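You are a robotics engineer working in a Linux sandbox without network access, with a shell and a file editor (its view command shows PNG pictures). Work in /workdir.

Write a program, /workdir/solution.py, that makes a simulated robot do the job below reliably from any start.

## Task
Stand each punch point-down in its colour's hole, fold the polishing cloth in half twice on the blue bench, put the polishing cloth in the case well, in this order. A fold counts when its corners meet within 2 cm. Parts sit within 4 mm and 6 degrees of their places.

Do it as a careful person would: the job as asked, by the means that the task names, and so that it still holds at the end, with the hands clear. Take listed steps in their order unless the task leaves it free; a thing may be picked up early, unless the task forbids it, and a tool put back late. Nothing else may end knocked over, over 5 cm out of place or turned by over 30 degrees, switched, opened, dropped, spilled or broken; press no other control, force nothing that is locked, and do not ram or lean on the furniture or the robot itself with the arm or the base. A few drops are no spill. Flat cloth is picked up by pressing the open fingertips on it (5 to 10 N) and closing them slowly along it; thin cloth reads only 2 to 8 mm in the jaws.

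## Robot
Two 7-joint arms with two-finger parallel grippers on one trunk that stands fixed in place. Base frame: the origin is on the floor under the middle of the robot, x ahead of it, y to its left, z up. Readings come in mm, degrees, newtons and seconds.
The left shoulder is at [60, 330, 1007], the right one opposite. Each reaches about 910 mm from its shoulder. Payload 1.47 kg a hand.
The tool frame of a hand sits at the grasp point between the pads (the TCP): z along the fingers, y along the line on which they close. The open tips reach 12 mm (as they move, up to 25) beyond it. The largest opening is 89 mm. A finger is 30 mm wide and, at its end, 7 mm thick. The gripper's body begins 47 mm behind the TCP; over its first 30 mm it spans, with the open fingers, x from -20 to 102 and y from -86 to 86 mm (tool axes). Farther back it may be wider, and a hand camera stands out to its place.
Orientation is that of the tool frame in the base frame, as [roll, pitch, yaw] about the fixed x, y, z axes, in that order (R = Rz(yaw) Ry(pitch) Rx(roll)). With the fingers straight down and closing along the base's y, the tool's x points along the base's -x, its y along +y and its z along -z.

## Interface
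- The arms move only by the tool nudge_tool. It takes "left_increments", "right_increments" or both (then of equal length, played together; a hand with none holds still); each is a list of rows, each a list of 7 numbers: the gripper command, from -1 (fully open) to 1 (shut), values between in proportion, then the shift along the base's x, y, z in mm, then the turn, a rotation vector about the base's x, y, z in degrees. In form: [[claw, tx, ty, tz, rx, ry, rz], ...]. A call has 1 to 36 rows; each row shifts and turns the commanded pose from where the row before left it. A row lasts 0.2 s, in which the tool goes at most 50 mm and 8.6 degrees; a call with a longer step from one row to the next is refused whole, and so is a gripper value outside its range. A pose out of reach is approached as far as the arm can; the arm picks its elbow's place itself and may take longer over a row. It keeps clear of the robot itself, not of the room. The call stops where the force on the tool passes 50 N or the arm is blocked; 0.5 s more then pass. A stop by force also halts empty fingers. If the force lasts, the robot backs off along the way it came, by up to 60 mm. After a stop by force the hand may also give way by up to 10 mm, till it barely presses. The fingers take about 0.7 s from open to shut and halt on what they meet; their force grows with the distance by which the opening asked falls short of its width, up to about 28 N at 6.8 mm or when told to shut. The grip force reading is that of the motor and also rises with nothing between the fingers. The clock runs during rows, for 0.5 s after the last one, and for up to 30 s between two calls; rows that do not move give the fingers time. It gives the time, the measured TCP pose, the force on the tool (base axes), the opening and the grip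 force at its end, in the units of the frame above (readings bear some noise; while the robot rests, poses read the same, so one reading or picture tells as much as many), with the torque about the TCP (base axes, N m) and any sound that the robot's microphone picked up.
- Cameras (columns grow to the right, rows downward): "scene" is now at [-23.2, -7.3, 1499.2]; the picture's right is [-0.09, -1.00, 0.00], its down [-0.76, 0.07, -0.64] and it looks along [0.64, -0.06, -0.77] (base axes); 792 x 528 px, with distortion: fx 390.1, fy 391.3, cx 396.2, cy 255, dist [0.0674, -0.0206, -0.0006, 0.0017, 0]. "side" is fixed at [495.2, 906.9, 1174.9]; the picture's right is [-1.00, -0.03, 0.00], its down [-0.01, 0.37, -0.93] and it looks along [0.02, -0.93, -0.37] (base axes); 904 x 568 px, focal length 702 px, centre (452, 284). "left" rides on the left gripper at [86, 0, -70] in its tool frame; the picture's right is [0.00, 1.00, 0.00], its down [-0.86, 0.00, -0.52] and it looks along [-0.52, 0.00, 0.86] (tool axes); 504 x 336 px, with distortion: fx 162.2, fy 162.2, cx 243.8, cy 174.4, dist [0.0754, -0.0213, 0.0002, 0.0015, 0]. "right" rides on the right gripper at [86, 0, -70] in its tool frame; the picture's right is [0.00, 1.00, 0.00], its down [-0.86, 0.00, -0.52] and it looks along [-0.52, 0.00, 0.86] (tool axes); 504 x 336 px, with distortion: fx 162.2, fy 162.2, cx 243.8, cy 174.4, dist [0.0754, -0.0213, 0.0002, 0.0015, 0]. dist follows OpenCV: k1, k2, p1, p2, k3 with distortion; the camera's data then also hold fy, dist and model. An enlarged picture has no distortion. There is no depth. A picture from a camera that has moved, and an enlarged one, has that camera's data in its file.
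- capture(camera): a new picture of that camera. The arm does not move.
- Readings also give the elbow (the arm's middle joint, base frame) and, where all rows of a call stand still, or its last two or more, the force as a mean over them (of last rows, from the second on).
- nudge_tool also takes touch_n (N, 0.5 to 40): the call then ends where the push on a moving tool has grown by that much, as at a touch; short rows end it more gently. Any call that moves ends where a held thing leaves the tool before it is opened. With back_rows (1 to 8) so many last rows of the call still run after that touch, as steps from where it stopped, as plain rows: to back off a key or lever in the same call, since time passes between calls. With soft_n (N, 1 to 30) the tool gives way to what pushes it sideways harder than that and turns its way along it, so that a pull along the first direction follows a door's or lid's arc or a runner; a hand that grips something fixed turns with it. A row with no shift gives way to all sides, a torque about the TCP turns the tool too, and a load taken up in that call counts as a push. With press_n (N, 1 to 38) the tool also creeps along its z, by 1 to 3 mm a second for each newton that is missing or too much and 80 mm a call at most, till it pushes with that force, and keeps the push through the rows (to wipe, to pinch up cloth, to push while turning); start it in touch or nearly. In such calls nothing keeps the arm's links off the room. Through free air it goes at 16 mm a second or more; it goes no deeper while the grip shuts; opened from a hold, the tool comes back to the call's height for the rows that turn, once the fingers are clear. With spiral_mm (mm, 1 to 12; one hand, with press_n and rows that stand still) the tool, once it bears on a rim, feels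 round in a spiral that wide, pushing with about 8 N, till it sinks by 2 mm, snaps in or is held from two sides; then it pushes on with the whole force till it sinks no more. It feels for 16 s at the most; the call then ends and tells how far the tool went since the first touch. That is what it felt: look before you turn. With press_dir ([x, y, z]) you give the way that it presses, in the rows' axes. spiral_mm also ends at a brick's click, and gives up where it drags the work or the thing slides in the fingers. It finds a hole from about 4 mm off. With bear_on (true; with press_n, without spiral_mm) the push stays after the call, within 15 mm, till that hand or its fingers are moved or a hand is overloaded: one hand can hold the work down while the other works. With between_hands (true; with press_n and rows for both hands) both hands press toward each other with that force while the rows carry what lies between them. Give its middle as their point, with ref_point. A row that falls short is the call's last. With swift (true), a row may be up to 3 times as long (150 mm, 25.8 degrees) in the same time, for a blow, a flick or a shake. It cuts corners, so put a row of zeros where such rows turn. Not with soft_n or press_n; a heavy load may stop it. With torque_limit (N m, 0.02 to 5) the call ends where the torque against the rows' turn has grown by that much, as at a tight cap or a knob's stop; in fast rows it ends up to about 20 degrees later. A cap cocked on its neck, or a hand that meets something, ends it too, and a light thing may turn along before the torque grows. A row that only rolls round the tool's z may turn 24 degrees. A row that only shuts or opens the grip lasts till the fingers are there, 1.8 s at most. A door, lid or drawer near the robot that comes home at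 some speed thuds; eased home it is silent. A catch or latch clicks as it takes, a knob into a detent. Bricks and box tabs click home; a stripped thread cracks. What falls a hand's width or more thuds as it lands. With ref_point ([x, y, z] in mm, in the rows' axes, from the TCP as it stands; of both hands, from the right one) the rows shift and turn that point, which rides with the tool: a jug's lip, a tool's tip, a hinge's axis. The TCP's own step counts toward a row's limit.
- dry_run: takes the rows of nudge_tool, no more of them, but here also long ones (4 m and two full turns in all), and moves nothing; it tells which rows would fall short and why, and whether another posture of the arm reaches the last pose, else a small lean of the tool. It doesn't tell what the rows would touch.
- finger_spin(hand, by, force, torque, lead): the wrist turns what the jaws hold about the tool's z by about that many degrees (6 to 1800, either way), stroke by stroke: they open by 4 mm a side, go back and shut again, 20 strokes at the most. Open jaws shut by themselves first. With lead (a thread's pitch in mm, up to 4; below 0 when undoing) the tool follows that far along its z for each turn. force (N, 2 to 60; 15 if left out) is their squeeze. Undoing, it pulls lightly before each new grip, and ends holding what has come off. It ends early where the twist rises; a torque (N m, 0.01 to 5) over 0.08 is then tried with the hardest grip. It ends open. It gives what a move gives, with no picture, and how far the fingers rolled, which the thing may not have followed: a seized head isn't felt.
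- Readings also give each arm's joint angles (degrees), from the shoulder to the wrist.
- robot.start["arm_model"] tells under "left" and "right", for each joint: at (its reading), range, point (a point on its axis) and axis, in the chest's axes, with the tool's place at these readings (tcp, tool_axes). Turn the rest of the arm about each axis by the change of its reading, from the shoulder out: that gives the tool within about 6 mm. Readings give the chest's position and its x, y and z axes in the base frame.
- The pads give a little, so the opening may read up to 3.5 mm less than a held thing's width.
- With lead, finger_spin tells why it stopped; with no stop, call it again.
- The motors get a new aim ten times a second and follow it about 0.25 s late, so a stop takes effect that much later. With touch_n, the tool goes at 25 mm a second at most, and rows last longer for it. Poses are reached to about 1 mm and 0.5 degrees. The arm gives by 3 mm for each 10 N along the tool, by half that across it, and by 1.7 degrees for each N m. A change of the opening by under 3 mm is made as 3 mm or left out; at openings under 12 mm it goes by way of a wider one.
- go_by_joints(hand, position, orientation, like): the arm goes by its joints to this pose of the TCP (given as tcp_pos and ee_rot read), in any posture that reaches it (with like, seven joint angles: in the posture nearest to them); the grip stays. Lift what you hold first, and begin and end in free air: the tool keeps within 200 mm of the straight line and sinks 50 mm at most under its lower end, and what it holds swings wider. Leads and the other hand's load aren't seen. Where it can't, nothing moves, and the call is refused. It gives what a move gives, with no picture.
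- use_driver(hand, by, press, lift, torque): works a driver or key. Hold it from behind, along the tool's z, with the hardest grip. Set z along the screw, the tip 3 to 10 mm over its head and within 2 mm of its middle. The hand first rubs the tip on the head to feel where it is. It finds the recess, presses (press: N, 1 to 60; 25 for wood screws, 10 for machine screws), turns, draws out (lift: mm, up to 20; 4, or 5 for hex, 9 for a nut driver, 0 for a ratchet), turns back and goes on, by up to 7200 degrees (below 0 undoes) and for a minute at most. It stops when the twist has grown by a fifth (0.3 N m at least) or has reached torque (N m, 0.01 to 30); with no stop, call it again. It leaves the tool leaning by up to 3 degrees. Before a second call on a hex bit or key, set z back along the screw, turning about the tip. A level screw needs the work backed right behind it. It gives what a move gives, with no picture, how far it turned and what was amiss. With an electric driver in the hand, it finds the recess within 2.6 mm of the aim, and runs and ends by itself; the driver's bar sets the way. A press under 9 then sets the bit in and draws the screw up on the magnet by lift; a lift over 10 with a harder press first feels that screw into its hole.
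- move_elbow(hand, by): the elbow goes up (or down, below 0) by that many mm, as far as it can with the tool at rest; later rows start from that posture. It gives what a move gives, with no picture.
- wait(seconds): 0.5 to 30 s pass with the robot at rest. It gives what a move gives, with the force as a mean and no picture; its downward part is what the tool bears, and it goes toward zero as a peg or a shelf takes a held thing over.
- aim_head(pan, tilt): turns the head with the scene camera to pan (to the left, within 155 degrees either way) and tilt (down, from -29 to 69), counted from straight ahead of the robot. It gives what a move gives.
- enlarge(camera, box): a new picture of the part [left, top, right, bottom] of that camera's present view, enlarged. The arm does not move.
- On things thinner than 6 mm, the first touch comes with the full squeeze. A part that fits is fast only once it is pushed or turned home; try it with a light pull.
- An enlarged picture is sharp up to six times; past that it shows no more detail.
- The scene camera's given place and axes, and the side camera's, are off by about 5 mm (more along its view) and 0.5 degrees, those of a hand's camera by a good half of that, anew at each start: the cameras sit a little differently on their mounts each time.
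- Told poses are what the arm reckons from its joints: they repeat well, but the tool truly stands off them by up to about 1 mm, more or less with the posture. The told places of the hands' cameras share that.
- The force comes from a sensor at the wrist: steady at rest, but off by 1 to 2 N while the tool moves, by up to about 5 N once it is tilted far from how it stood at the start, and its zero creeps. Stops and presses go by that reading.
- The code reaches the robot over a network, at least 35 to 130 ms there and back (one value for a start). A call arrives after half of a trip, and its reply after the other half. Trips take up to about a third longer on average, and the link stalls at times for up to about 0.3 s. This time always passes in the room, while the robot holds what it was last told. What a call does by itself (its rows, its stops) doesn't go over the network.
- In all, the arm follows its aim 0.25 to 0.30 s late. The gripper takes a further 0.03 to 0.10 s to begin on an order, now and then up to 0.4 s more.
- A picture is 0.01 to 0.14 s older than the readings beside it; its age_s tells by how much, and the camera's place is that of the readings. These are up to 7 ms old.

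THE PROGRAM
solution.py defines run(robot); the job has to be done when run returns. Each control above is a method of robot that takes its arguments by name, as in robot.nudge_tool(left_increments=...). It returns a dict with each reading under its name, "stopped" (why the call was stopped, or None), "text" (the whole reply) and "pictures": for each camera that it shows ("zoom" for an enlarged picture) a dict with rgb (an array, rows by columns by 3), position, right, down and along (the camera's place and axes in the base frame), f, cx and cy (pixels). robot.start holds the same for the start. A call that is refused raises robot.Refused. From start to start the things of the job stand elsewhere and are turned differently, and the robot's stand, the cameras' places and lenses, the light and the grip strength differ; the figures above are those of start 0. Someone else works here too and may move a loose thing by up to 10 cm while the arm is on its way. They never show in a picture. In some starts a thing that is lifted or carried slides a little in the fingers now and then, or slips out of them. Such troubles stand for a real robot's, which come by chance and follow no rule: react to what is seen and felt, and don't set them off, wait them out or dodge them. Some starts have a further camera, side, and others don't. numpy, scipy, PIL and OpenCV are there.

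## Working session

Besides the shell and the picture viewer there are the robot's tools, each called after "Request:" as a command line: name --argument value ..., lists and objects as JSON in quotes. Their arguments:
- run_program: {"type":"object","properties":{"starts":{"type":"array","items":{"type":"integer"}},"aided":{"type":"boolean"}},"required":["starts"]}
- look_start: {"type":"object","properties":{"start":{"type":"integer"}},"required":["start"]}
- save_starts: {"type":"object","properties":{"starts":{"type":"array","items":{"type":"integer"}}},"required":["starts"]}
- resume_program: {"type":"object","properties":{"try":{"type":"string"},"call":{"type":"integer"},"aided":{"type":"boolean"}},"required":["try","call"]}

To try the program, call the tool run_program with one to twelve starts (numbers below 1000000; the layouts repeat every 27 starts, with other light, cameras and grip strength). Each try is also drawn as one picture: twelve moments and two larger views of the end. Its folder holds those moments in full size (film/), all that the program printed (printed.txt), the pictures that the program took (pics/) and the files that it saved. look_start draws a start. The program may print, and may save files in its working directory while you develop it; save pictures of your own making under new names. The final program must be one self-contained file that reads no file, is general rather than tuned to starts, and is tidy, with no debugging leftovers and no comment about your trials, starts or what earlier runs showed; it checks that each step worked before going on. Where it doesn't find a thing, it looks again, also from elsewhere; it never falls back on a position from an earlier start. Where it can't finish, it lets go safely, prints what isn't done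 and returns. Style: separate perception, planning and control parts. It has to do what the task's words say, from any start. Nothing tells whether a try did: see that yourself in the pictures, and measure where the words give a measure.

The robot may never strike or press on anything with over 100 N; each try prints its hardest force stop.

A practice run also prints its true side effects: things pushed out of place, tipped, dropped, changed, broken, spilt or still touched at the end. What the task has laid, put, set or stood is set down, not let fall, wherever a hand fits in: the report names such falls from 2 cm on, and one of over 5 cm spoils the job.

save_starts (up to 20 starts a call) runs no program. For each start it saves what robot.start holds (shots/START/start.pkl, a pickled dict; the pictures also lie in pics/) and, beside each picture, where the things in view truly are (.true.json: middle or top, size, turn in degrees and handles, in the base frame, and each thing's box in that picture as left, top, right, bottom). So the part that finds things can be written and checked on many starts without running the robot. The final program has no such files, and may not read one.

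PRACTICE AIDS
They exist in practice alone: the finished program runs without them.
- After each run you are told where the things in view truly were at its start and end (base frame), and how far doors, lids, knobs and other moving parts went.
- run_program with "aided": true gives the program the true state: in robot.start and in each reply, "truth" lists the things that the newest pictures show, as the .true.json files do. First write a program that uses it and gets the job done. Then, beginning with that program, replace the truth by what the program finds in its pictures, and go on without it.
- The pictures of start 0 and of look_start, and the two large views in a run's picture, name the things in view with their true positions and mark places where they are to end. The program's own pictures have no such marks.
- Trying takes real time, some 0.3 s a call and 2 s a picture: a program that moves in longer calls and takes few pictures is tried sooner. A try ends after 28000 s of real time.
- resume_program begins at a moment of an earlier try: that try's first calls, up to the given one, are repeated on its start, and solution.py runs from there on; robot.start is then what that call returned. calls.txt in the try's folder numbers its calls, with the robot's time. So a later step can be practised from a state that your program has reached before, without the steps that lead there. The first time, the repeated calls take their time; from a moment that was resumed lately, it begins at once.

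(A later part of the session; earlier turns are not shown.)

Request:
run_program --starts '[139,160,162,173,180,185]' --aided true

```text
start 139: the program ran to its end; ended at 500 s after 285 calls; force stops 0; side effects: none; picture: runs/071_start139/film.png
truly, at the start (base frame, mm): gift case middle [707.0, -45.0, 771.0], turned 172.0 degrees; white grip punch middle [610.0, -322.0, 802.0], turned -90.0 degrees; yellow grip punch middle [486.0, -323.0, 804.0], turned -90.0 degrees; orange grip punch middle [672.0, -322.0, 806.0], turned -90.0 degrees; red grip punch middle [548.0, -323.0, 808.0], turned -90.0 degrees; pink grip punch middle [703.0, -322.0, 810.0], turned -90.0 degrees; purple grip punch middle [455.0, -323.0, 812.0], turned -90.0 degrees; blue grip punch middle [579.0, -322.0, 814.0], turned -90.0 degrees; green grip punch middle [641.0, -322.0, 816.0], turned -90.0 degrees; black grip punch middle [517.0, -323.0, 818.0], turned -90.0 degrees; polishing cloth middle [552.0, 258.0, 757.0], its own corners [[582.0, 327.0, 741.0], [636.0, 254.0, 741.0], [591.0, 130.0, 741.0], [428.0, 316.0, 741.0]], 39% lying open; blue bench top [755.0, 100.0, 740.0], turned -90.0 degrees; case well top [710.0, -27.0, 746.0], turned 172.0 degrees; tempering block middle [579.0, -322.0, 771.0], turned 0.0 degrees
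truly, at the end (base frame, mm): gift case middle [707.0, -45.0, 771.0], turned 172.0 degrees; white grip punch middle [817.0, -155.0, 802.0], turned -91.0 degrees; yellow grip punch middle [787.0, -151.0, 804.0], turned -98.0 degrees; orange grip punch middle [756.0, -147.0, 806.0], turned -98.0 degrees; red grip punch middle [725.0, -143.0, 808.0], turned -104.0 degrees; pink grip punch middle [694.0, -138.0, 810.0], turned -76.0 degrees; purple grip punch middle [664.0, -134.0, 812.0], turned -75.0 degrees; blue grip punch middle [633.0, -130.0, 814.0], turned -75.0 degrees; green grip punch middle [602.0, -125.0, 816.0], turned -76.0 degrees; black grip punch middle [571.0, -121.0, 818.0], turned -68.0 degrees; polishing cloth middle [713.0, -27.0, 750.0], its own corners [[793.0, 30.0, 747.0], [775.0, -2.0, 747.0], [784.0, 35.0, 749.0], [792.0, 32.0, 748.0]], 27% lying open; blue bench top [755.0, 100.0, 740.0], turned -90.0 degrees; case well top [710.0, -27.0, 746.0], turned 172.0 degrees
#8 13 case [697.4, -134.2] 171.9
#14 23 mount left [1.6, -0.6, -0.5, -0.0, 0.4, 0.2]
#22 35 case [697.7, -138.8] 171.4
#28 45 mount right [2.1, 1.6, 4.9, -0.2, -0.1, -0.6]
#33 54 rack [578.9, -322.8] 0.4 9
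#90 139 case [695.4, -138.6] 172.0
#151 229 case [695.2, -137.4] 172.0
#156 237 cloth [538.5, 248.3] | open 0.39 top 61 d [91, 217, 247]  
#156 237 flat? 0.378 [229.8, 185.6, 132.4, 148.1]
#163 249 cloth [433.9, 433.0] | open 0.45 top 58 d [47, 239, 260]  
#163 249 corner [542.6, 405.0] 169.1 24.9
#170 267 cloth [544.4, 342.7] | open 0.67 top 16 d [148, 293, 416]  
#170 267 flat? 0.640 [288.2, 149.9, 291.2, 287.9]
#176 280 cloth [439.9, 423.1] | open 0.68 top 24 d [146, 290, 410]  
#176 280 corner [574.5, 453.7] 192.1 5.0
#183 298 cloth [546.5, 358.1] | open 0.98 top 9 d [288, 397, 421] [1, 1, 1, 1] 
#183 298 flat? 0.955 [284.0, 285.2, 284.1, 289.0]
#205 341 cloth [548.1, 357.5] | open 1.00 top 6 d [291, 410, 421] [1, 1, 1, 1] 
#205 341 tent [550.6, 358.0] -56.0 [12.0, 12.0, 16.0, 17.0, 16.0, 7.0, 3.0, 2.0]
#213 366  hold (2.8, 15.6) (2.4, 24.9)
#222 386 cloth [586.8, 298.6] | open 0.52 top 19 d [6, 8, 295, 296, 298, 299] [5, 1, 1, 3] 
#222 386 folded? [4.2, 5.9] 0.970
#228 396 cloth [501.7, 599.7] | open 0.51 top 19 d [5, 8, 295, 296, 297, 298] [4, 1, 1, 3] 
#238 413 cloth [503.7, 598.1] | open 0.51 top 16 d [6, 7, 293, 294, 296, 297] [5, 1, 1, 3] 
#244 422 cloth [457.7, 599.4] | open 0.51 top 16 d [5, 8, 291, 292, 292, 294] [4, 1, -12, -10] 
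#244 422  offer 2.9 0.7 [295.0, 152.5]
#246 429  hold (2.8, 25.2)
#248 432  page 293.1 17.0 -0.7
#254 441 cloth [531.8, 600.4] | open 0.27 top 14 d [1, 4, 5, 7, 8, 9] 603,670,2 603,669,1 597,669,6 605,673,4 
#260 449 cloth [532.1, 600.0] | open 0.27 top 14 d [2, 4, 5, 7, 9, 9] 603,670,2 604,669,1 597,669,6 605,673,4 
#260 449 folded? [4.6, 5.3] 0.978
#262 452 case [694.4, -138.3] 171.9
#262 452 lay left [-148.0, -113.0]
#268 464 cloth [381.6, 599.5] | open 0.28 top 12 d [1, 4, 5, 8, 9, 10] 453,669,2 453,668,1 446,668,6 455,672,4 
#268 464  offer 3.0 -0.9 [153.1, 152.7]
#271 472  hold (5.2, 24.9)
#281 496 case [695.3, -138.0] 172.0
#283 497 cloth well [710.9, -26.1] (array([712., -28.]), -12.7) | open 0.27 top 21 d [2, 9, 10, 37, 38, 38] 793,30,7 775,-2,7 784,35,9 792,32,8 [713.0, -27.0, 750.0]
#283 497 folded? [4.4, 7.7] 0.960
Done.
sim 500.1 real 987 calls 285

start 160: the program ran to its end; ended at 514 s after 299 calls; force stops 0; side effects: none; picture: runs/071_start160/film.png
truly, at the start (base frame, mm): gift case middle [706.0, -107.0, 771.0], turned 171.0 degrees; white grip punch middle [628.0, -401.0, 802.0], turned -88.0 degrees; yellow grip punch middle [504.0, -405.0, 804.0], turned -88.0 degrees; orange grip punch middle [690.0, -399.0, 806.0], turned -88.0 degrees; red grip punch middle [566.0, -403.0, 808.0], turned -88.0 degrees; pink grip punch middle [721.0, -398.0, 810.0], turned -88.0 degrees; purple grip punch middle [473.0, -406.0, 812.0], turned -88.0 degrees; blue grip punch middle [597.0, -402.0, 814.0], turned -88.0 degrees; green grip punch middle [659.0, -400.0, 816.0], turned -88.0 degrees; black grip punch middle [535.0, -404.0, 818.0], turned -88.0 degrees; polishing cloth middle [511.0, 236.0, 756.0], its own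 corners [[525.0, 301.0, 741.0], [593.0, 263.0, 741.0], [593.0, 129.0, 741.0], [354.0, 241.0, 741.0]], 43% lying open; blue bench top [755.0, 0.0, 740.0], turned -90.0 degrees; case well top [709.0, -88.0, 746.0], turned 171.0 degrees; tempering block middle [597.0, -402.0, 771.0], turned 2.0 degrees
truly, at the end (base frame, mm): gift case middle [706.0, -107.0, 771.0], turned 171.0 degrees; white grip punch middle [814.0, -220.0, 802.0], turned -88.0 degrees; yellow grip punch middle [783.0, -215.0, 804.0], turned -90.0 degrees; orange grip punch middle [753.0, -210.0, 806.0], turned -92.0 degrees; red grip punch middle [722.0, -205.0, 808.0], turned -81.0 degrees; pink grip punch middle [691.0, -200.0, 810.0], turned -65.0 degrees; purple grip punch middle [661.0, -195.0, 812.0], turned -66.0 degrees; blue grip punch middle [630.0, -190.0, 814.0], turned -66.0 degrees; green grip punch middle [600.0, -185.0, 816.0], turned -66.0 degrees; black grip punch middle [569.0, -180.0, 818.0], turned -66.0 degrees; polishing cloth middle [708.0, -87.0, 749.0], its own corners [[792.0, -32.0, 748.0], [788.0, -36.0, 747.0], [783.0, -26.0, 752.0], [792.0, -29.0, 752.0]], 27% lying open; blue bench top [755.0, 0.0, 740.0], turned -90.0 degrees; case well top [709.0, -88.0, 746.0], turned 171.0 degrees
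 mount left [2.2, -3.3, -3.3, 0.1, -0.3, 0.0]
#22 35 case [694.2, -199.0] 170.9
#28 45 mount right [0.6, -0.5, 1.7, -0.2, -0.2, -0.1]
#33 52 rack [597.5, -400.9] 2.6 9
#90 132 case [692.9, -197.6] 171.3
#117 171 rack [597.8, -400.8] 2.4 3
#157 238 case [690.9, -199.1] 170.9
#162 246 cloth [496.7, 221.3] | open 0.43 top 55 d [78, 240, 264]  
#162 246 flat? 0.410 [223.1, 217.1, 203.2, 78.0]
#168 255 cloth [419.9, 431.4] | open 0.45 top 37 d [72, 230, 256]  
#168 255 corner [564.0, 408.3] 178.7 4.2
#175 273 cloth [547.2, 351.9] | open 0.71 top 15 d [166, 305, 419]  
#175 273 flat? 0.678 [290.1, 166.0, 288.1, 289.7]
#181 285 cloth [448.2, 423.1] | open 0.72 top 18 d [165, 296, 412]  
#181 285 corner [593.3, 453.3] 191.4 5.0
#188 303 cloth [546.4, 360.7] | open 0.98 top 7 d [287, 399, 423] [3, 1, 1, 1] 
#188 303 flat? 0.954 [283.8, 287.4, 288.0, 288.2]
#210 342 cloth [546.2, 360.0] | open 1.00 top 5 d [290, 411, 423] [2, 1, 1, 1] 
#210 342 tent [549.0, 360.3] -56.1 [12.0, 12.0, 16.0, 16.0, 14.0, 5.0, 2.0, 1.0]
#219 369  hold (2.9, 15.3) (2.9, 14.3)
#228 388 cloth [596.0, 286.6] | open 0.51 top 18 d [6, 8, 292, 298, 298, 303] [3, 1, 1, 3] 
#228 388 folded? [4.4, 7.8] 0.961
#234 399 cloth [499.3, 596.9] | open 0.51 top 19 d [7, 9, 293, 298, 299, 304] [2, 1, 1, 3] 
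#244 415 cloth [501.7, 596.1] | open 0.52 top 16 d [7, 8, 291, 296, 297, 302] [3, 1, 1, 3] 
#250 423 cloth [458.6, 599.7] | open 0.51 top 17 d [5, 9, 290, 294, 295, 299] [3, 1, -9, -10] 
#250 423  offer 5.4 0.1 [294.9, 150.5]
#252 430  hold (2.5, 21.1)
#254 433  page 295.0 13.9 0.2
#260 442 cloth [529.1, 597.3] | open 0.27 top 19 d [4, 5, 9, 11, 14, 17] 606,665,2 609,662,1 593,667,6 604,669,5 
#266 449 cloth [526.8, 598.2] | open 0.28 top 16 d [3, 5, 7, 8, 11, 12] 603,668,2 603,665,1 593,670,6 601,671,5 
#266 449 folded? [2.2, 4.7] 0.982
#268 453 case [690.4, -199.2] 170.9
#268 453 lay right [-162.0, -113.0]
#275 467 cloth [377.9, 162.3] | open 0.27 top 12 d [2, 5, 7, 8, 11, 12] 451,233,2 451,231,1 441,235,6 449,237,5 
#275 467  offer 1.1 0.0 [146.5, 152.4]
#281 475 cloth [377.5, 91.1] | open 0.27 top 13 d [3, 4, 7, 9, 11, 12] 450,163,2 450,160,1 440,164,6 449,166,5 
#281 475  offer 0.4 0.3 [146.5, 152.2]
#286 489  hold (6.8, 20.8)
#295 509 case [692.6, -197.1] 171.3
#297 510 cloth well [709.8, -85.4] (array([706., -87.]), -11.8) | open 0.27 top 21 d [5, 6, 9, 9, 12, 12] 792,-32,8 788,-36,7 783,-26,12 792,-29,12 [708.0, -87.0, 749.0]
#297 510 folded? [5.3, 5.5] 0.968
Done.
sim 514.5 real 1039 calls 299

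start 162: the program ran to its end; ended at 501 s after 280 calls; force stops 0; side effects: none; picture: runs/071_start162/film.png
truly, at the start (base frame, mm): gift case middle [584.0, 55.0, 771.0], turned -21.0 degrees; white grip punch middle [702.0, -238.0, 802.0], turned -95.0 degrees; yellow grip punch middle [579.0, -226.0, 804.0], turned -95.0 degrees; orange grip punch middle [764.0, -243.0, 806.0], turned -95.0 degrees; red grip punch middle [641.0, -232.0, 808.0], turned -95.0 degrees; pink grip punch middle [795.0, -246.0, 810.0], turned -95.0 degrees; purple grip punch middle [548.0, -223.0, 812.0], turned -95.0 degrees; blue grip punch middle [672.0, -235.0, 814.0], turned -95.0 degrees; green grip punch middle [734.0, -241.0, 816.0], turned -95.0 degrees; black grip punch middle [610.0, -229.0, 818.0], turned -95.0 degrees; polishing cloth middle [578.0, 357.0, 756.0], its own corners [[617.0, 404.0, 741.0], [651.0, 302.0, 760.0], [620.0, 237.0, 741.0], [488.0, 411.0, 741.0]], 36% lying open; blue bench top [755.0, 150.0, 740.0], turned -90.0 degrees; case well top [577.0, 37.0, 746.0], turned -21.0 degrees
truly, at the end (base frame, mm): gift case middle [584.0, 55.0, 771.0], turned -21.0 degrees; white grip punch middle [503.0, 188.0, 802.0], turned -99.0 degrees; yellow grip punch middle [531.0, 177.0, 804.0], turned -101.0 degrees; orange grip punch middle [560.0, 165.0, 806.0], turned -101.0 degrees; red grip punch middle [589.0, 154.0, 808.0], turned -100.0 degrees; pink grip punch middle [618.0, 143.0, 810.0], turned -81.0 degrees; purple grip punch middle [647.0, 131.0, 812.0], turned -100.0 degrees; blue grip punch middle [676.0, 120.0, 814.0], turned -97.0 degrees; green grip punch middle [705.0, 109.0, 816.0], turned -74.0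 degrees; black grip punch middle [734.0, 97.0, 818.0], turned -69.0 degrees; polishing cloth middle [582.0, 35.0, 750.0], its own corners [[628.0, -56.0, 749.0], [623.0, -55.0, 752.0], [613.0, -54.0, 747.0], [620.0, -58.0, 748.0]], 28% lying open; blue bench top [755.0, 150.0, 740.0], turned -90.0 degrees; case well top [577.0, 37.0, 746.0], turned -21.0 degrees
#8 12 case [618.7, 144.3] 338.3
#14 22 mount left [-0.7, -2.0, 3.1, -0.0, -0.0, 0.1]
#22 31 case [618.4, 147.0] 338.5
#28 42 mount right [2.1, 0.1, 2.5, -0.0, 0.1, -0.1]
#33 49 rack [672.3, -234.6] -5.3 9
#112 176 rack [671.6, -233.5] -5.2 3
#152 242 case [618.7, 143.5] 338.6
#157 249 cloth [568.9, 344.1] | open 0.36 top 51 d [74, 197, 218]  
#157 249 flat? 0.355 [203.8, 161.1, 140.7, 145.8]
#163 258 cloth [416.1, 518.1] | open 0.34 top 50 d [60, 186, 197]  
#163 258 corner [522.4, 506.1] 187.2 4.5
#170 276 cloth [543.2, 425.8] | open 0.64 top 21 d [158, 291, 425]  
#170 276 flat? 0.609 [276.3, 160.5, 287.1, 287.7]
#176 289 cloth [433.8, 516.9] | open 0.65 top 21 d [161, 286, 422]  
#176 289 corner [558.2, 531.0] 191.4 5.3
#183 306 cloth [552.9, 452.6] | open 0.98 top 7 d [287, 399, 421] [1, 1, 1, 1] 
#183 306 flat? 0.954 [284.6, 285.0, 285.8, 288.0]
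#200 337 cloth [555.8, 454.8] | open 0.99 top 5 d [291, 405, 422] [1, 1, 1, 1] 
#200 337 tent [558.4, 454.7] -57.9 [45.0, 41.0, 42.0, 52.0, 51.0, 33.0, 25.0, 24.0]
#208 363  hold (2.3, 27.8) (2.3, 18.3)
#217 384 cloth [571.9, 414.2] | open 0.52 top 19 d [9, 10, 290, 296, 296, 302] [3, 1, 1, 2] 
#217 384 folded? [3.3, 9.5] 0.965
#223 394 cloth [503.4, 596.9] | open 0.52 top 19 d [8, 11, 292, 297, 298, 303] [3, 1, 1, 2] 
#233 410 cloth [505.1, 595.8] | open 0.52 top 17 d [6, 10, 291, 295, 296, 300] [3, 1, 1, 2] 
#239 418 cloth [456.8, 598.5] | open 0.51 top 18 d [7, 10, 290, 295, 296, 301] [3, 1, -7, -5] 
#239 418  offer 5.1 0.3 [302.5, 152.9]
#241 426  hold (2.9, 27.9)
#243 428  page 296.0 15.6 1.5
#249 438 cloth [538.4, 598.4] | open 0.27 top 15 d [5, 6, 8, 8, 11, 12] 611,666,3 613,662,1 604,669,6 611,672,5 
#255 446 cloth [539.8, 598.5] | open 0.27 top 15 d [5, 6, 8, 8, 11, 12] 612,667,3 614,662,1 605,669,6 612,672,5 
#255 446 folded? [5.4, 8.0] 0.962
#257 450 case [618.9, 143.8] 338.6
#257 450 lay left [162.0, -113.0]
#263 462 cloth [383.5, 596.5] | open 0.28 top 13 d [5, 6, 7, 8, 11, 12] 455,667,3 457,662,1 448,669,6 454,672,5 
#263 462  offer 3.4 -0.6 [153.2, 155.0]
#266 471  hold (4.8, 28.0)
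#276 494 case [618.5, 142.5] 338.5
#278 496 cloth well [577.0, 37.4] (array([581.,  39.]), -8.5) | open 0.28 top 21 d [6, 6, 8, 8, 11, 15] 628,-56,9 623,-55,12 613,-54,7 620,-58,8 [582.0, 35.0, 750.0]
#278 496 folded? [8.3, 11.3] 0.958
Done.
sim 501.0 real 1000 calls 280

start 173: the program ran to its end; ended at 582 s after 315 calls; force stops 1, the hardest at 50 N; side effects: none; picture: runs/071_start173/film.png
truly, at the start (base frame, mm): gift case middle [682.0, -45.0, 771.0], turned -19.0 degrees; white grip punch middle [537.0, -319.0, 802.0], turned -79.0 degrees; yellow grip punch middle [415.0, -343.0, 804.0], turned -79.0 degrees; orange grip punch middle [598.0, -307.0, 806.0], turned -79.0 degrees; red grip punch middle [476.0, -331.0, 808.0], turned -79.0 degrees; pink grip punch middle [628.0, -300.0, 810.0], turned -79.0 degrees; purple grip punch middle [385.0, -350.0, 812.0], turned -79.0 degrees; blue grip punch middle [507.0, -325.0, 814.0], turned -79.0 degrees; green grip punch middle [567.0, -313.0, 816.0], turned -79.0 degrees; black grip punch middle [446.0, -337.0, 818.0], turned -79.0 degrees; polishing cloth middle [444.0, 318.0, 754.0], its own corners [[483.0, 384.0, 741.0], [532.0, 310.0, 741.0], [490.0, 206.0, 741.0], [294.0, 366.0, 741.0]], 42% lying open; blue bench top [655.0, 50.0, 740.0], turned -90.0 degrees; case well top [676.0, -63.0, 746.0], turned -19.0 degrees; tempering block middle [507.0, -325.0, 771.0], turned 11.0 degrees
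truly, at the end (base frame, mm): gift case middle [682.0, -45.0, 771.0], turned -19.0 degrees; white grip punch middle [595.0, 84.0, 802.0], turned -76.0 degrees; yellow grip punch middle [625.0, 74.0, 804.0], turned -69.0 degrees; orange grip punch middle [654.0, 64.0, 806.0], turned -73.0 degrees; red grip punch middle [684.0, 54.0, 808.0], turned -44.0 degrees; pink grip punch middle [628.0, -300.0, 810.0], turned -64.0 degrees; purple grip punch middle [742.0, 34.0, 812.0], turned -75.0 degrees; blue grip punch middle [771.0, 24.0, 814.0], turned -94.0 degrees; green grip punch middle [801.0, 14.0, 816.0], turned -68.0 degrees; black grip punch middle [830.0, 4.0, 818.0], turned -64.0 degrees; polishing cloth middle [680.0, -63.0, 750.0], its own corners [[733.0, -149.0, 748.0], [729.0, -149.0, 755.0], [717.0, -146.0, 747.0], [729.0, -150.0, 747.0]], 28% lying open; blue bench top [655.0, 50.0, 740.0], turned -90.0 degrees; case well top [676.0, -63.0, 746.0], turned -19.0 degrees; tempering block middle [507.0, -325.0, 771.0], turned 11.0 degrees
45 0.42
#121 209  spots 0.41 0.35 0.23
#123 212  spots 0.24 0.22 0.22
#125 217  spots 0.00 0.00 0.00
#127 221  spots 0.00 0.15 0.00
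Trouble: the pink punch has fallen and is nowhere to be seen
#179 308 case [713.2, 45.5] 341.1
#184 316 cloth [423.9, 309.2] | open 0.42 top 50 d [89, 244, 253]  
#184 316 flat? 0.401 [201.8, 217.0, 156.3, 127.8]
#190 326 cloth [321.3, 495.7] | open 0.44 top 39 d [59, 243, 249]  
#190 326 corner [443.3, 481.6] 188.9 3.3
#197 345 cloth [451.6, 410.3] | open 0.63 top 18 d [150, 295, 419]  
#197 345 flat? 0.600 [284.1, 147.8, 264.7, 289.9]
#203 357 cloth [320.9, 486.4] | open 0.63 top 18 d [152, 291, 414]  
#203 357 corner [456.9, 497.3] 179.4 7.5
STOPPED 206 367.3 stopped in row 25 (left hand): the force on the tool passed its limit at 50 N (the readings are from after the stop); the commanded pose is now the me
#210 375 cloth [451.3, 405.4] | open 0.98 top 7 d [288, 398, 420] [4, 1, 1, 1] 
#210 375 flat? 0.947 [287.2, 280.7, 284.8, 285.4]
#232 414 cloth [453.1, 405.5] | open 1.00 top 4 d [293, 411, 422] [3, 1, 1, 1] 
#232 414 tent [455.2, 405.8] -51.6 [11.0, 11.0, 15.0, 17.0, 15.0, 5.0, 0.0, 0.0]
#241 440  hold (2.7, 18.8) (2.4, 27.9)
#250 462 cloth [496.0, 350.8] | open 0.52 top 18 d [5, 6, 293, 297, 297, 300] [5, 1, 1, 3] 
#250 462 folded? [5.7, 5.1] 0.964
#256 472 cloth [402.0, 597.7] | open 0.51 top 18 d [5, 7, 295, 298, 298, 301] [5, 1, 1, 3] 
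#266 488 cloth [404.9, 596.1] | open 0.52 top 15 d [4, 7, 293, 295, 296, 298] [5, 1, 1, 3] 
#273 499 cloth [361.6, 600.2] | open 0.51 top 14 d [6, 8, 290, 294, 294, 298] [6, 1, -10, -7] 
#273 499  offer 6.0 0.0 [288.9, 151.9]
#275 507  hold (2.7, 28.4)
#277 510  page 290.4 11.8 -0.8
#283 519 cloth [431.3, 600.3] | open 0.26 top 15 d [4, 4, 5, 6, 7, 8] 505,671,4 507,668,1 501,667,6 508,669,5 
#289 528 cloth [431.6, 600.6] | open 0.27 top 15 d [5, 5, 5, 6, 8, 8] 505,671,4 507,668,1 501,667,6 509,669,5 
#289 528 folded? [2.2, 2.9] 0.975
#291 532 case [713.0, 45.2] 341.1
#291 532 lay left [148.0, -113.0]
#297 545 cloth [280.1, 598.9] | open 0.27 top 12 d [4, 4, 5, 6, 7, 8] 351,673,4 353,670,1 347,669,6 354,671,5 
#297 545  offer 3.8 0.3 [150.1, 150.2]
#300 553  hold (5.1, 27.9)
#310 577 case [713.0, 45.5] 341.0
#312 578 cloth well [676.2, -61.4] (array([679., -58.]), -5.9) | open 0.28 top 21 d [4, 8, 8, 13, 15, 16] 733,-149,8 729,-149,15 717,-146,7 729,-150,7 [680.0, -63.0, 750.0]
#312 578 folded? [6.0, 6.9] 0.966
Not done: the pink punch is not in its hole
sim 581.7 real 1133 calls 314

start 180: the program ran to its end; ended at 512 s after 303 calls; force stops 0; side effects: none; picture: runs/071_start180/film.png
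truly, at the start (base frame, mm): gift case middle [661.0, 57.0, 771.0], turned 162.0 degrees; white grip punch middle [637.0, -163.0, 802.0], turned -97.0 degrees; yellow grip punch middle [514.0, -149.0, 804.0], turned -97.0 degrees; orange grip punch middle [699.0, -170.0, 806.0], turned -97.0 degrees; red grip punch middle [575.0, -156.0, 808.0], turned -97.0 degrees; pink grip punch middle [729.0, -173.0, 810.0], turned -97.0 degrees; purple grip punch middle [483.0, -145.0, 812.0], turned -97.0 degrees; blue grip punch middle [606.0, -159.0, 814.0], turned -97.0 degrees; green grip punch middle [668.0, -166.0, 816.0], turned -97.0 degrees; black grip punch middle [545.0, -152.0, 818.0], turned -97.0 degrees; polishing cloth middle [565.0, 397.0, 758.0], its own corners [[581.0, 464.0, 741.0], [662.0, 376.0, 743.0], [608.0, 273.0, 741.0], [481.0, 456.0, 741.0]], 36% lying open; blue bench top [755.0, 150.0, 740.0], turned -90.0 degrees; case well top [666.0, 75.0, 746.0], turned 162.0 degrees
truly, at the end (base frame, mm): gift case middle [661.0, 57.0, 771.0], turned 162.0 degrees; white grip punch middle [750.0, -70.0, 802.0], turned -124.0 degrees; yellow grip punch middle [720.0, -60.0, 804.0], turned -101.0 degrees; orange grip punch middle [691.0, -51.0, 806.0], turned -118.0 degrees; red grip punch middle [662.0, -42.0, 808.0], turned -111.0 degrees; pink grip punch middle [632.0, -32.0, 810.0], turned -114.0 degrees; purple grip punch middle [603.0, -23.0, 812.0], turned -110.0 degrees; blue grip punch middle [573.0, -14.0, 814.0], turned -110.0 degrees; green grip punch middle [544.0, -4.0, 816.0], turned -111.0 degrees; black grip punch middle [514.0, 5.0, 818.0], turned -73.0 degrees; polishing cloth middle [669.0, 77.0, 749.0], its own corners [[749.0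, 120.0, 759.0], [761.0, 117.0, 750.0], [759.0, 123.0, 749.0], [754.0, 121.0, 747.0]], 28% lying open; blue bench top [755.0, 150.0, 740.0], turned -90.0 degrees; case well top [666.0, 75.0, 746.0], turned 162.0 degrees
#8 13 case [633.0, -27.5] 162.2
#14 24 mount left [1.9, 0.1, -3.3, -0.0, 0.1, -0.3]
#22 36 case [629.3, -30.3] 162.2
#30 48 case [629.4, -30.0] 162.2
#38 61 case [629.2, -29.8] 162.2
#46 74 case [629.4, -30.4] 162.2
#51 82 rack [603.6, -161.0] -6.6 9
#108 164 case [629.3, -29.4] 162.1
#168 247 case [632.8, -31.1] 162.5
#173 254 cloth [555.1, 382.5] | open 0.36 top 53 d [100, 198, 223]  
#173 254 flat? 0.348 [187.7, 155.0, 119.2, 159.1]
#179 265 cloth [429.1, 507.0] | open 0.40 top 45 d [62, 213, 229]  
#179 265 corner [534.2, 476.5] 185.1 2.9
#186 282 cloth [531.2, 416.3] | open 0.70 top 19 d [112, 292, 424]  
#186 282 flat? 0.666 [357.5, 93.9, 287.6, 287.1]
#192 294 cloth [424.8, 501.6] | open 0.71 top 13 d [112, 293, 423]  
#192 294 corner [580.3, 488.7] 172.9 11.3
#200 314 cloth [551.2, 430.0] | open 0.98 top 9 d [289, 397, 421] [7, 1, 1, 1] 
#200 314 flat? 0.951 [284.4, 284.5, 286.4, 287.8]
#222 354 cloth [550.8, 429.2] | open 1.00 top 5 d [290, 411, 422] [5, 1, 1, 1] 
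#222 354 tent [552.4, 429.6] -57.5 [32.0, 31.0, 33.0, 36.0, 34.0, 22.0, 16.0, 15.0]
#231 380  hold (2.8, 17.0) (2.3, 28.1)
#240 396 cloth [584.7, 373.4] | open 0.51 top 22 d [5, 16, 292, 292, 293, 294] [1, 1, 3, 1] 
#240 396 folded? [1.8, 8.4] 0.961
#246 406 cloth [498.7, 597.0] | open 0.51 top 22 d [5, 17, 297, 297, 298, 298] [1, 1, 3, 1] 
#256 422 cloth [498.8, 595.8] | open 0.51 top 17 d [5, 15, 294, 295, 295, 297] [1, 1, 3, 1] 
#262 430 cloth [455.8, 599.7] | open 0.51 top 18 d [6, 19, 286, 288, 293, 295] [-17, -7, 3, 1] 
#262 430  offer 4.7 0.2 [296.6, 150.1]
#264 438  hold (2.8, 28.2)
#266 441  page 292.1 15.6 0.3
#272 451 cloth [526.7, 599.2] | open 0.27 top 20 d [3, 4, 6, 14, 14, 17] 594,660,12 599,670,4 601,672,3 599,667,1 
#278 460 cloth [527.2, 598.9] | open 0.27 top 18 d [2, 4, 6, 13, 13, 15] 594,662,12 600,670,4 601,672,3 599,667,1 
#278 460 folded? [2.5, 3.1] 0.971
#280 462 case [632.5, -31.0] 162.4
#280 462 lay left [-162.0, -113.0]
#286 474 cloth [380.5, 598.5] | open 0.27 top 17 d [2, 4, 5, 13, 13, 15] 446,662,12 453,670,4 454,671,3 452,667,1 
#286 474  offer 3.1 0.3 [150.4, 151.0]
#289 484  hold (5.5, 27.7)
#299 508 case [632.7, -31.4] 162.5
#301 509 cloth well [666.8, 76.3] (array([666.,  77.]), -12.4) | open 0.28 top 19 d [6, 6, 9, 13, 14, 15] 749,120,19 761,117,10 759,123,9 754,121,7 [669.0, 77.0, 749.0]
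#301 509 folded? [7.1, 7.9] 0.964
Done.
sim 512.3 real 1031 calls 303

start 185: the program ran to its end; ended at 570 s after 310 calls; force stops 0; side effects: none; picture: runs/071_start185/film.png
truly, at the start (base frame, mm): gift case middle [660.0, -62.0, 771.0], turned 48.0 degrees; white grip punch middle [656.0, -381.0, 802.0], turned -65.0 degrees; yellow grip punch middle [544.0, -433.0, 804.0], turned -65.0 degrees; orange grip punch middle [712.0, -355.0, 806.0], turned -65.0 degrees; red grip punch middle [600.0, -407.0, 808.0], turned -65.0 degrees; pink grip punch middle [741.0, -342.0, 810.0], turned -65.0 degrees; purple grip punch middle [515.0, -446.0, 812.0], turned -65.0 degrees; blue grip punch middle [628.0, -394.0, 814.0], turned -65.0 degrees; green grip punch middle [684.0, -368.0, 816.0], turned -65.0 degrees; black grip punch middle [572.0, -420.0, 818.0], turned -65.0 degrees; polishing cloth middle [550.0, 266.0, 757.0], its own corners [[588.0, 322.0, 741.0], [630.0, 243.0, 741.0], [591.0, 150.0, 741.0], [437.0, 306.0, 741.0]], 33% lying open; blue bench top [755.0, 50.0, 740.0], turned -90.0 degrees; case well top [674.0, -75.0, 746.0], turned 48.0 degrees
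truly, at the end (base frame, mm): gift case middle [660.0, -62.0, 771.0], turned 48.0 degrees; white grip punch middle [507.0, -92.0, 802.0], turned -44.0 degrees; yellow grip punch middle [528.0, -69.0, 804.0], turned -48.0 degrees; orange grip punch middle [548.0, -46.0, 806.0], turned -37.0 degrees; red grip punch middle [569.0, -23.0, 808.0], turned -38.0 degrees; pink grip punch middle [590.0, 1.0, 810.0], turned -46.0 degrees; purple grip punch middle [610.0, 24.0, 812.0], turned -39.0 degrees; blue grip punch middle [631.0, 47.0, 814.0], turned -50.0 degrees; green grip punch middle [652.0, 70.0, 816.0], turned -46.0 degrees; black grip punch middle [672.0, 93.0, 818.0], turned -42.0 degrees; polishing cloth middle [678.0, -78.0, 750.0], its own corners [[777.0, -65.0, 750.0], [775.0, -68.0, 751.0], [770.0, -74.0, 747.0], [777.0, -71.0, 749.0]], 28% lying open; blue bench top [755.0, 50.0, 740.0], turned -90.0 degrees; case well top [674.0, -75.0, 746.0], turned 48.0 degrees
e [587.4, 2.2] 48.2
#28 44 mount right [0.7, -0.0, 1.5, 0.1, 0.2, 0.1]
#33 54 rack [628.3, -394.0] 25.0 9
#40 67 rack [627.7, -394.3] 25.0 9
#71 120 rack [627.6, -393.9] 24.8 7
#124 207 rack [628.0, -394.0] 24.9 3
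#129 219 rack [628.6, -394.8] 24.9 3
#169 284 case [590.7, -0.9] 48.1
#174 291 cloth [545.1, 254.6] | open 0.33 top 57 d [89, 203, 219]  
#174 291 flat? 0.323 [210.7, 185.6, 118.1, 128.9]
#180 302 cloth [396.4, 421.4] | open 0.37 top 42 d [71, 216, 241]  
#180 302 corner [506.9, 429.4] 205.8 2.1
#187 320 cloth [554.2, 353.6] | open 0.68 top 16 d [160, 296, 418]  
#187 320 flat? 0.648 [291.5, 157.7, 274.8, 288.1]
#193 333 cloth [442.3, 417.7] | open 0.67 top 19 d [158, 295, 412]  
#193 333 corner [588.8, 449.0] 190.5 5.3
#200 350 cloth [549.3, 358.2] | open 0.99 top 8 d [288, 399, 421] [4, 1, 1, 1] 
#200 350 flat? 0.953 [286.8, 284.8, 283.3, 289.0]
#222 391 cloth [550.6, 359.4] | open 1.00 top 4 d [292, 411, 421] [3, 1, 1, 1] 
#222 391 tent [552.6, 360.0] -56.2 [13.0, 13.0, 16.0, 16.0, 14.0, 6.0, 2.0, 1.0]
#230 420  hold (2.8, 18.1) (2.4, 27.3)
#239 440 cloth [600.2, 281.3] | open 0.52 top 19 d [7, 8, 294, 297, 298, 301] [3, 1, 1, 2] 
#239 440 folded? [5.7, 6.4] 0.969
#245 450 cloth [507.0, 599.7] | open 0.52 top 20 d [6, 8, 295, 297, 299, 301] [2, 1, 1, 2] 
#255 466 cloth [506.8, 598.0] | open 0.52 top 16 d [5, 7, 294, 295, 298, 299] [3, 1, 1, 3] 
#261 475 cloth [457.5, 599.3] | open 0.51 top 17 d [7, 8, 290, 293, 294, 297] [3, 1, -10, -7] 
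#261 475  offer 4.1 -0.3 [301.4, 152.3]
#263 483  hold (2.8, 28.1)
#265 486  page 294.0 15.6 -0.7
#271 495 cloth [531.5, 596.1] | open 0.27 top 15 d [2, 5, 6, 7, 8, 10] 605,668,3 607,664,1 599,667,6 607,669,4 
#277 503 cloth [532.2, 596.9] | open 0.27 top 15 d [3, 5, 6, 7, 9, 10] 605,668,3 607,664,1 599,667,6 608,669,4 
#277 503 folded? [4.5, 5.6] 0.974
#279 508 case [590.8, -0.3] 48.0
#279 508 lay right [162.0, -113.0]
#286 521 cloth [379.1, 254.2] | open 0.28 top 14 d [2, 4, 5, 7, 8, 10] 448,330,3 450,327,1 442,329,6 450,331,4 
#286 521  offer -1.3 0.0 [151.5, 152.5]
#292 531 cloth [380.9, 90.7] | open 0.28 top 13 d [2, 4, 5, 7, 8, 10] 449,167,3 451,164,1 443,166,6 451,168,4 
#292 531  offer -0.0 0.0 [150.0, 152.5]
#297 544  hold (5.6, 28.0)
#306 564 case [588.8, -0.3] 48.3
#308 566 cloth well [673.2, -75.5] (array([673., -80.]), -9.4) | open 0.28 top 21 d [4, 4, 6, 8, 9, 12] 777,-65,10 775,-68,11 770,-74,7 777,-71,9 [678.0, -78.0, 750.0]
#308 566 folded? [7.6, 8.8] 0.960
Done.
sim 570.4 real 1122 calls 310
```

```bash
cd /workdir; head -32 runs/071_start173/printed.txt; cat src/70_punches.py; cat src/68_rescue.py
```

```text
#8 13 case [712.2, 46.3] 341.2
#14 24 mount left [0.5, -1.2, 0.1, -0.1, -0.1, 0.1]
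#22 34 case [714.2, 49.2] 341.0
#28 46 mount right [3.2, 0.8, 3.5, 0.1, -0.0, -0.1]
#33 55 rack [506.5, -325.2] 11.3 9
#91 154 rack [506.6, -324.8] 11.1 4
#93 158 case [713.9, 44.5] 340.9
#95 161 holes pink None
#97 167 holes pink None
#99 171  spots 0.32 0.30 0.34
#101 173  spots 0.39 0.33 0.28
#103 176  spots 0.41 0.28 0.22
#105 181  spots 0.62 0.10 0.08
#111 189 fallen 0.00 [602.7, -217.7, 717.5, 296.7, 18.3]
#113 193  spots 0.11 0.16 0.06
#115 198  spots 0.52 0.34 0.29
#117 201  spots 0.49 0.45 0.42
#121 209  spots 0.41 0.35 0.23
#123 212  spots 0.24 0.22 0.22
#125 217  spots 0.00 0.00 0.00
#127 221  spots 0.00 0.15 0.00
Trouble: the pink punch has fallen and is nowhere to be seen
#179 308 case [713.2, 45.5] 341.1
#184 316 cloth [423.9, 309.2] | open 0.42 top 50 d [89, 244, 253]  
#184 316 flat? 0.401 [201.8, 217.0, 156.3, 127.8]
#190 326 cloth [321.3, 495.7] | open 0.44 top 39 d [59, 243, 249]  
#190 326 corner [443.3, 481.6] 188.9 3.3
#197 345 cloth [451.6, 410.3] | open 0.63 top 18 d [150, 295, 419]  
#197 345 flat? 0.600 [284.1, 147.8, 264.7, 289.9]
#203 357 cloth [320.9, 486.4] | open 0.63 top 18 d [152, 291, 414]  
#203 357 corner [456.9, 497.3] 179.4 7.5
STOPPED 206 367.3 stopped in row 25 (left hand): the force on the tool passed its limit at 50 N (the readings are from after the stop); the commanded pose is now the me


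class PunchJob:
    """Moves the punches from the rack into their holes, longest first, with the right hand."""

    APPROACH_OPENING = 30.0
    MOST_TRIES = 12

    def __init__(self, rig, bench):
        self.rig, self.bench = rig, bench
        self.tries = dict.fromkeys(COLOURS, 0)

    def do(self):
        """Goes on until every punch has been seen in its hole, or has been given up."""
        bench = self.bench
        bench.locate_rack()
        while (colour := self.next_colour()) is not None:
            self.tries[colour] += 1
            try:
                if self.transfer(colour):
                    bench.placed.append(colour)
                else:
                    self.recover(colour)
            except Failed as trouble:
                print("Trouble:", trouble)
                self.tries[colour] = self.MOST_TRIES
                self.let_go()

    def next_colour(self):
        """Punches in wrong holes come first, those whose own holes are free foremost; then the longest."""
        bench = self.bench
        waiting = [colour for colour in COLOURS if colour not in bench.placed and self.tries[colour] < self.MOST_TRIES]
        return max(waiting, default=None, key=lambda colour: (
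            all(length(xy - bench.case.hole(colour)) > 10 for xy in bench.strays.values()),
            colour in bench.strays, PUNCH_LENGTH[colour]))

    def recover(self, colour):
        """After a mishap, sees to it that the punch stands in some hole, and that its place is known."""
        rig, bench = self.rig, self.bench
        self.let_go()
        near = tip_of(rig.pose(RIGHT))
        bench.locate_rack()
        if colour not in bench.rack.punches:
            bench.check_holes(colour)
            if colour not in bench.standing():
                Rescue(rig, bench).do(colour, near)
                bench.park(LEFT)
                bench.park(RIGHT)
                bench.locate_rack()

    def let_go(self):
        """Lowers a punch that is still in a hand onto the well's floor, where it cannot roll away."""
        rig = self.rig
        for hand in filter(rig.holds_punch, (LEFT, RIGHT)):
            above = leaning(hand, self.bench.case.well, SWING_HEIGHT - BENCH_Z - 40, rig.pose(hand).R)
            rig.go(hand, rig.raised(hand, above.p[2] - rig.pose(hand).p[2]), above, Pose(above.p - [0, 0, 130], above.R))
            rig.go(hand, rig.raised(hand, -150), touch_n=5)
            rig.jaws([hand], 40)

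    def holding(self):
        return self.rig.holds_punch(RIGHT)

    def transfer(self, colour):
        bench = self.bench
        row = Rack(bench.case.middle, bench.case.angle, bench.strays) if colour in bench.strays else bench.rack
        if colour not in row.punches:
            return False
        others = punch_points({other: xy for other, xy in bench.standing().items() if other != colour})
        hold = plan_hold(colour, row, bench.case, others)
        if hold is None:
            raise Failed(f"the {colour} punch or its hole is out of reach")
        note(colour, hold)
        return self.pick(colour, hold, row.punches[colour], yaw_at_rack(hold, colour, row, others)[1]) and self.place(colour, hold)

    def see_punch(self, colour, xy, reach):
        points = np.r_[circle(xy, 16 + reach, head_height(colour)), circle(xy, 16 + reach, HOLE_TOP)]
        return find_punch(self.rig.look(RIGHT, points), colour, xy, reach)

    def pick(self, colour, hold, near, yaw):
        """Takes the punch that stands near that place, and lifts it clear."""
        rig, top = self.rig, head_height(colour)
        if not self.bench.travel(RIGHT, hold.pose(near, top + hold.depth + 15, yaw), opening=self.APPROACH_OPENING):
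            self.bench.park(RIGHT)
            return False
        xy = self.see_punch(colour, near, 7)
        note(" hover", None if xy is None else xy - near)
        if xy is None:
            return False
        grasp, clear = hold.pose(xy, top, yaw), hold.pose(xy, CARRY_HEIGHT + PUNCH_LENGTH[colour], yaw)
        rig.go(RIGHT, hold.pose(xy, top + hold.depth + 5, yaw), grasp, touch_n=8)
        if not rig.arrived(RIGHT, grasp, 3):
            return False
        rig.jaws([RIGHT], 0)
        if self.holding():
            rig.go(RIGHT, clear, step=25)
        if not rig.arrived(RIGHT, clear, 6):
            if self.holding():
                rig.go(RIGHT, grasp, touch_n=8)
            rig.jaws([RIGHT], FINGER_ROOM)
            return False
        for row in (self.bench.rack.punches, self.bench.strays):
            row.pop(colour, None)
        return self.holding()

    def carry(self, colour, hold, yaw):
        """Takes the punch to above its hole; tells whether the arm got there."""
        rig, bench, case = self.rig, self.bench, self.bench.case
        route = carry_route(hold.axis(rig.pose(RIGHT)), case.hole(colour),
                            [bench.rack[:2], (case.middle, case.angle)], bench.standing().values())
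        yaws = [yaw_of(rig.pose(RIGHT).R)] * (len(route) > 2) + [yaw] * len(route)
        way = [hold.pose(xy, CARRY_HEIGHT + PUNCH_LENGTH[colour], y) for xy, y in zip(route, yaws)]
        rig.go(RIGHT, *way, step=35)
        return rig.arrived(RIGHT, way[-1], 5)

    def place(self, colour, hold):
        """Stands the held punch in its hole; tells whether it is then seen there."""
        rig, bench, top, just_located = self.rig, self.bench, head_height(colour), False
        for _ in range(5):
            near = bench.case.hole(colour)
            yaw = yaw_at_case(hold, colour, bench.case, punch_points(bench.standing()))[1]
            if yaw is None:
                return False
            arrived = self.carry(colour, hold, yaw)
            if not self.holding():
                return False
            if not arrived:
                note("carry short", colour)
                bench.park(RIGHT)
                continue
            spot = spot_for_look(hold, near, yaw, bench.standing().values())
            if length(spot - near) > 1:
                rig.go(RIGHT, hold.pose(spot, CARRY_HEIGHT + PUNCH_LENGTH[colour], yaw), step=35)
            picture = rig.look(RIGHT, circle(near, 32, HOLE_TOP))
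            hole = find_hole(picture, colour, near, 9)
            note(" over", None if hole is None else hole - near, colour)
            if just_located and hole is None:
                hole = near
            if hole is None or not (just_located or shows_ring(picture, colour, hole)):
                bench.locate_case(RIGHT)
                rig.go(RIGHT, hold.pose(bench.case.hole(colour), SWING_HEIGHT, yaw))
                just_located = True
            elif self.insert(hold, hole, top, yaw):
                rig.jaws([RIGHT], FINGER_ROOM)
                rig.go(RIGHT, hold.pose(hole, top + hold.depth + 25, yaw), step=30)
                bench.case = Case(bench.case.middle + hole - near, bench.case.angle)
                seen = self.see_punch(colour, hole, 5)
                note(" done", None if seen is None else seen - hole, colour)
                return seen is not None
            else:
                rig.go(RIGHT, hold.pose(hole, CARRY_HEIGHT + PUNCH_LENGTH[colour], yaw), step=25)
        return False

    def insert(self, hold, xy, top, yaw):
        """Lowers the punch by feel until it stands on the floor of the hole."""
        rig = self.rig
        seated = hold.pose(xy, top, yaw)
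        rig.go(RIGHT, hold.pose(xy, top + HOLE_TOP - HOLE_FLOOR + 10, yaw))
        free, aim, searched = rig.force(RIGHT), seated.p - [0, 0, 3], False
        for _ in range(5):
            before = rig.pose(RIGHT).p[2]
            rig.go(RIGHT, Pose(aim, seated.R), touch_n=7)
            above, push = rig.pose(RIGHT).p[2] - seated.p[2], rig.force(RIGHT) - free
            note(" insert", round(above, 1), push)
            stuck = before - rig.pose(RIGHT).p[2] < 2
            if not self.holding():
                return False
            if above < 4 or (stuck and above < 22):
                return True
            if stuck and searched:
                return False
            if stuck:
                rig.go(RIGHT, rig.raised(RIGHT, 2))
                rig.jaws([RIGHT], 0, 0, press_n=8, press_dir=DOWN, spiral_mm=4)
                note(" spiral", rig.pose(RIGHT).p - seated.p)
                aim[:2], searched = rig.pose(RIGHT).p[:2], True
            else:
                aim[:2] += np.clip(0.3 * push[:2], -1.5, 1.5)
        return False


class Rescue:
    """Picks up a punch that has fallen and stands it in the rack again."""

    def __init__(self, rig, bench):
        self.rig, self.bench = rig, bench

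    def do(self, colour, near):
        rig, bench = self.rig, self.bench
        for _ in range(8):
            punch = bench.locate_fallen(colour, near)
            flat = laid_flat(colour, punch, bench.case, bench.rack)
            note("lies", colour, punch.head, punch.axis * 10, flat is not None)
            plan = flat and self.plan_stand(colour, flat)
            if not plan:
                near = self.fetch(colour, flat or punch)
            elif self.stand(colour, flat, *plan):
                return
            else:
                near = tip_of(rig.pose(RIGHT))
        raise Failed(f"the {colour} punch has fallen and could not be stood up")

    def grips(self, hand, colour, punch, shapes):
        bench = self.bench
        return side_grips(hand, colour, punch, bench.case, bench.rack, bench.standing(), shapes)

    def plan_stand(self, colour, punch):
        """(grip, hole, yaw, height) for taking it by the head and turning it upright, if the arm can."""
        bench = self.bench
        for grip in self.grips(RIGHT, colour, punch, HEAD_GRIP_SHAPES)[:3]:
            hold = hold_of(grip, punch)
            for hole, yaw, top in rack_stands(hold, colour, bench.case, bench.rack, bench.standing())[:12]:
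                if self.rig.can_go(RIGHT, aloft(RIGHT, grip), grip, aloft(RIGHT, grip),
                                   hold.pose(hole, SWING_HEIGHT, yaw), hold.pose(hole, top, yaw)):
                    note(" stand", hold, hole, yaw, top - head_height(colour))
                    return grip, hole, yaw, top
        return None

    def lower(self, hand, pose, opening):
        """Brings the fingers down to the pose by feel; tells whether they got there."""
        rig = self.rig
        self.bench.give_way(hand)
        if self.bench.travel(hand, backed(pose, 50), opening):
            rig.go(hand, backed(pose, -1), touch_n=5)
        note(" lower", rig.pose(hand).p - pose.p, rig.force(hand))
        return rig.arrived(hand, pose, 4)

    def take(self, hand, grip, punch):
        """Comes down round the punch, shuts the jaws and lifts; returns the hold, or None."""
        rig = self.rig
        if self.lower(hand, grip, SIDE_OPENING):
            rig.jaws([hand], 0)
        hold = hold_of(rig.pose(hand), punch)
        rig.go(hand, backed(rig.pose(hand), 30), aloft(hand, grip), step=25)
        note(" took", rig.width(hand))
        return hold if rig.holds_punch(hand) else None

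    def rake(self, hand, pose, out):
        """Draws the punch away from a wall."""
        rig = self.rig
        self.lower(hand, pose, RAKE_OPENING)
        if rig.arrived(hand, pose, 8):
            rig.jaws([hand], 0)
            note(" rake", rig.width(hand))
            rig.go(hand, Pose(rig.pose(hand).p + out, pose.R), touch_n=10)
            rig.jaws([hand], RAKE_OPENING, RAKE_OPENING)
        rig.go(hand, backed(rig.pose(hand), 50))

    def lay_down(self, hand, hold):
        """Lays the held punch flat in the open; returns where."""
        rig, bench = self.rig, self.bench
        pose = plan_lay_down(hand, hold, bench.case, bench.rack, bench.standing(), bench.edge)
        if pose is None:
            raise Failed("there is no room to lay a fallen punch down")
        bench.travel(hand, Pose(pose.p + [0, 0, 20], pose.R))
        if rig.holds_punch(hand):
            rig.go(hand, pose, touch_n=4)
            rig.jaws([hand], 16, 16, 30)
        where = tip_of(rig.pose(hand))
        rig.go(hand, rig.raised(hand, 40))
        return where

    def fetch(self, colour, punch):
        """Moves the punch to where it is easier to get at; returns about where it then lies."""
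        rig, bench = self.rig, self.bench
        for hand in (RIGHT, LEFT):
            for grip in self.grips(hand, colour, punch, any_grip_shapes(colour))[:1]:
                hold = self.take(hand, grip, punch)
                note(" fetch", hand, hold)
                return tip_of(grip) if hold is None else self.lay_down(hand, hold)
        for hand in (RIGHT, LEFT):
            pose, out = plan_rake(hand, colour, punch, bench.case, bench.rack, bench.standing())
            if pose is not None:
                self.rake(hand, pose, out)
                return tip_of(rig.pose(hand))
        raise Failed(f"the {colour} punch has fallen where no hand can get at it")

    def stand(self, colour, punch, grip, hole, yaw, top):
        """Turns the punch upright and feels for the hole with its point; tells whether it went in."""
        rig = self.rig
        hold = self.take(RIGHT, grip, punch)
        if hold is None:
            return False
        level = HOLE_TOP + PUNCH_LENGTH[colour]
        rig.go(RIGHT, hold.pose(hole, SWING_HEIGHT, yaw), hold.pose(hole, level + 12, yaw), step=30)
        note(" upright", colour)
        for off in (0, 3, -3, 6, -6, 9, -9, 12, -12):
            if not rig.holds_punch(RIGHT):
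                return False
            xy = hole + off * unit(yaw)
            rig.go(RIGHT, hold.pose(xy, level + 8, yaw))
            rig.go(RIGHT, hold.pose(xy, top, yaw), touch_n=5)
            short = rig.pose(RIGHT).p[2] - hold.pose(xy, top, yaw).p[2]
            note(" tap", off, level - top - short, rig.force(RIGHT))
            if level - top - short > 15:
                rig.jaws([RIGHT], SIDE_OPENING, SIDE_OPENING)
                rig.go(RIGHT, backed(rig.pose(RIGHT), 40), backed(rig.raised(RIGHT, 80), 40))
                return True
            rig.go(RIGHT, hold.pose(xy, level + 8, yaw))
        rig.go(RIGHT, hold.pose(hole, SWING_HEIGHT, yaw))
        self.lay_down(RIGHT, hold)
        return False
```

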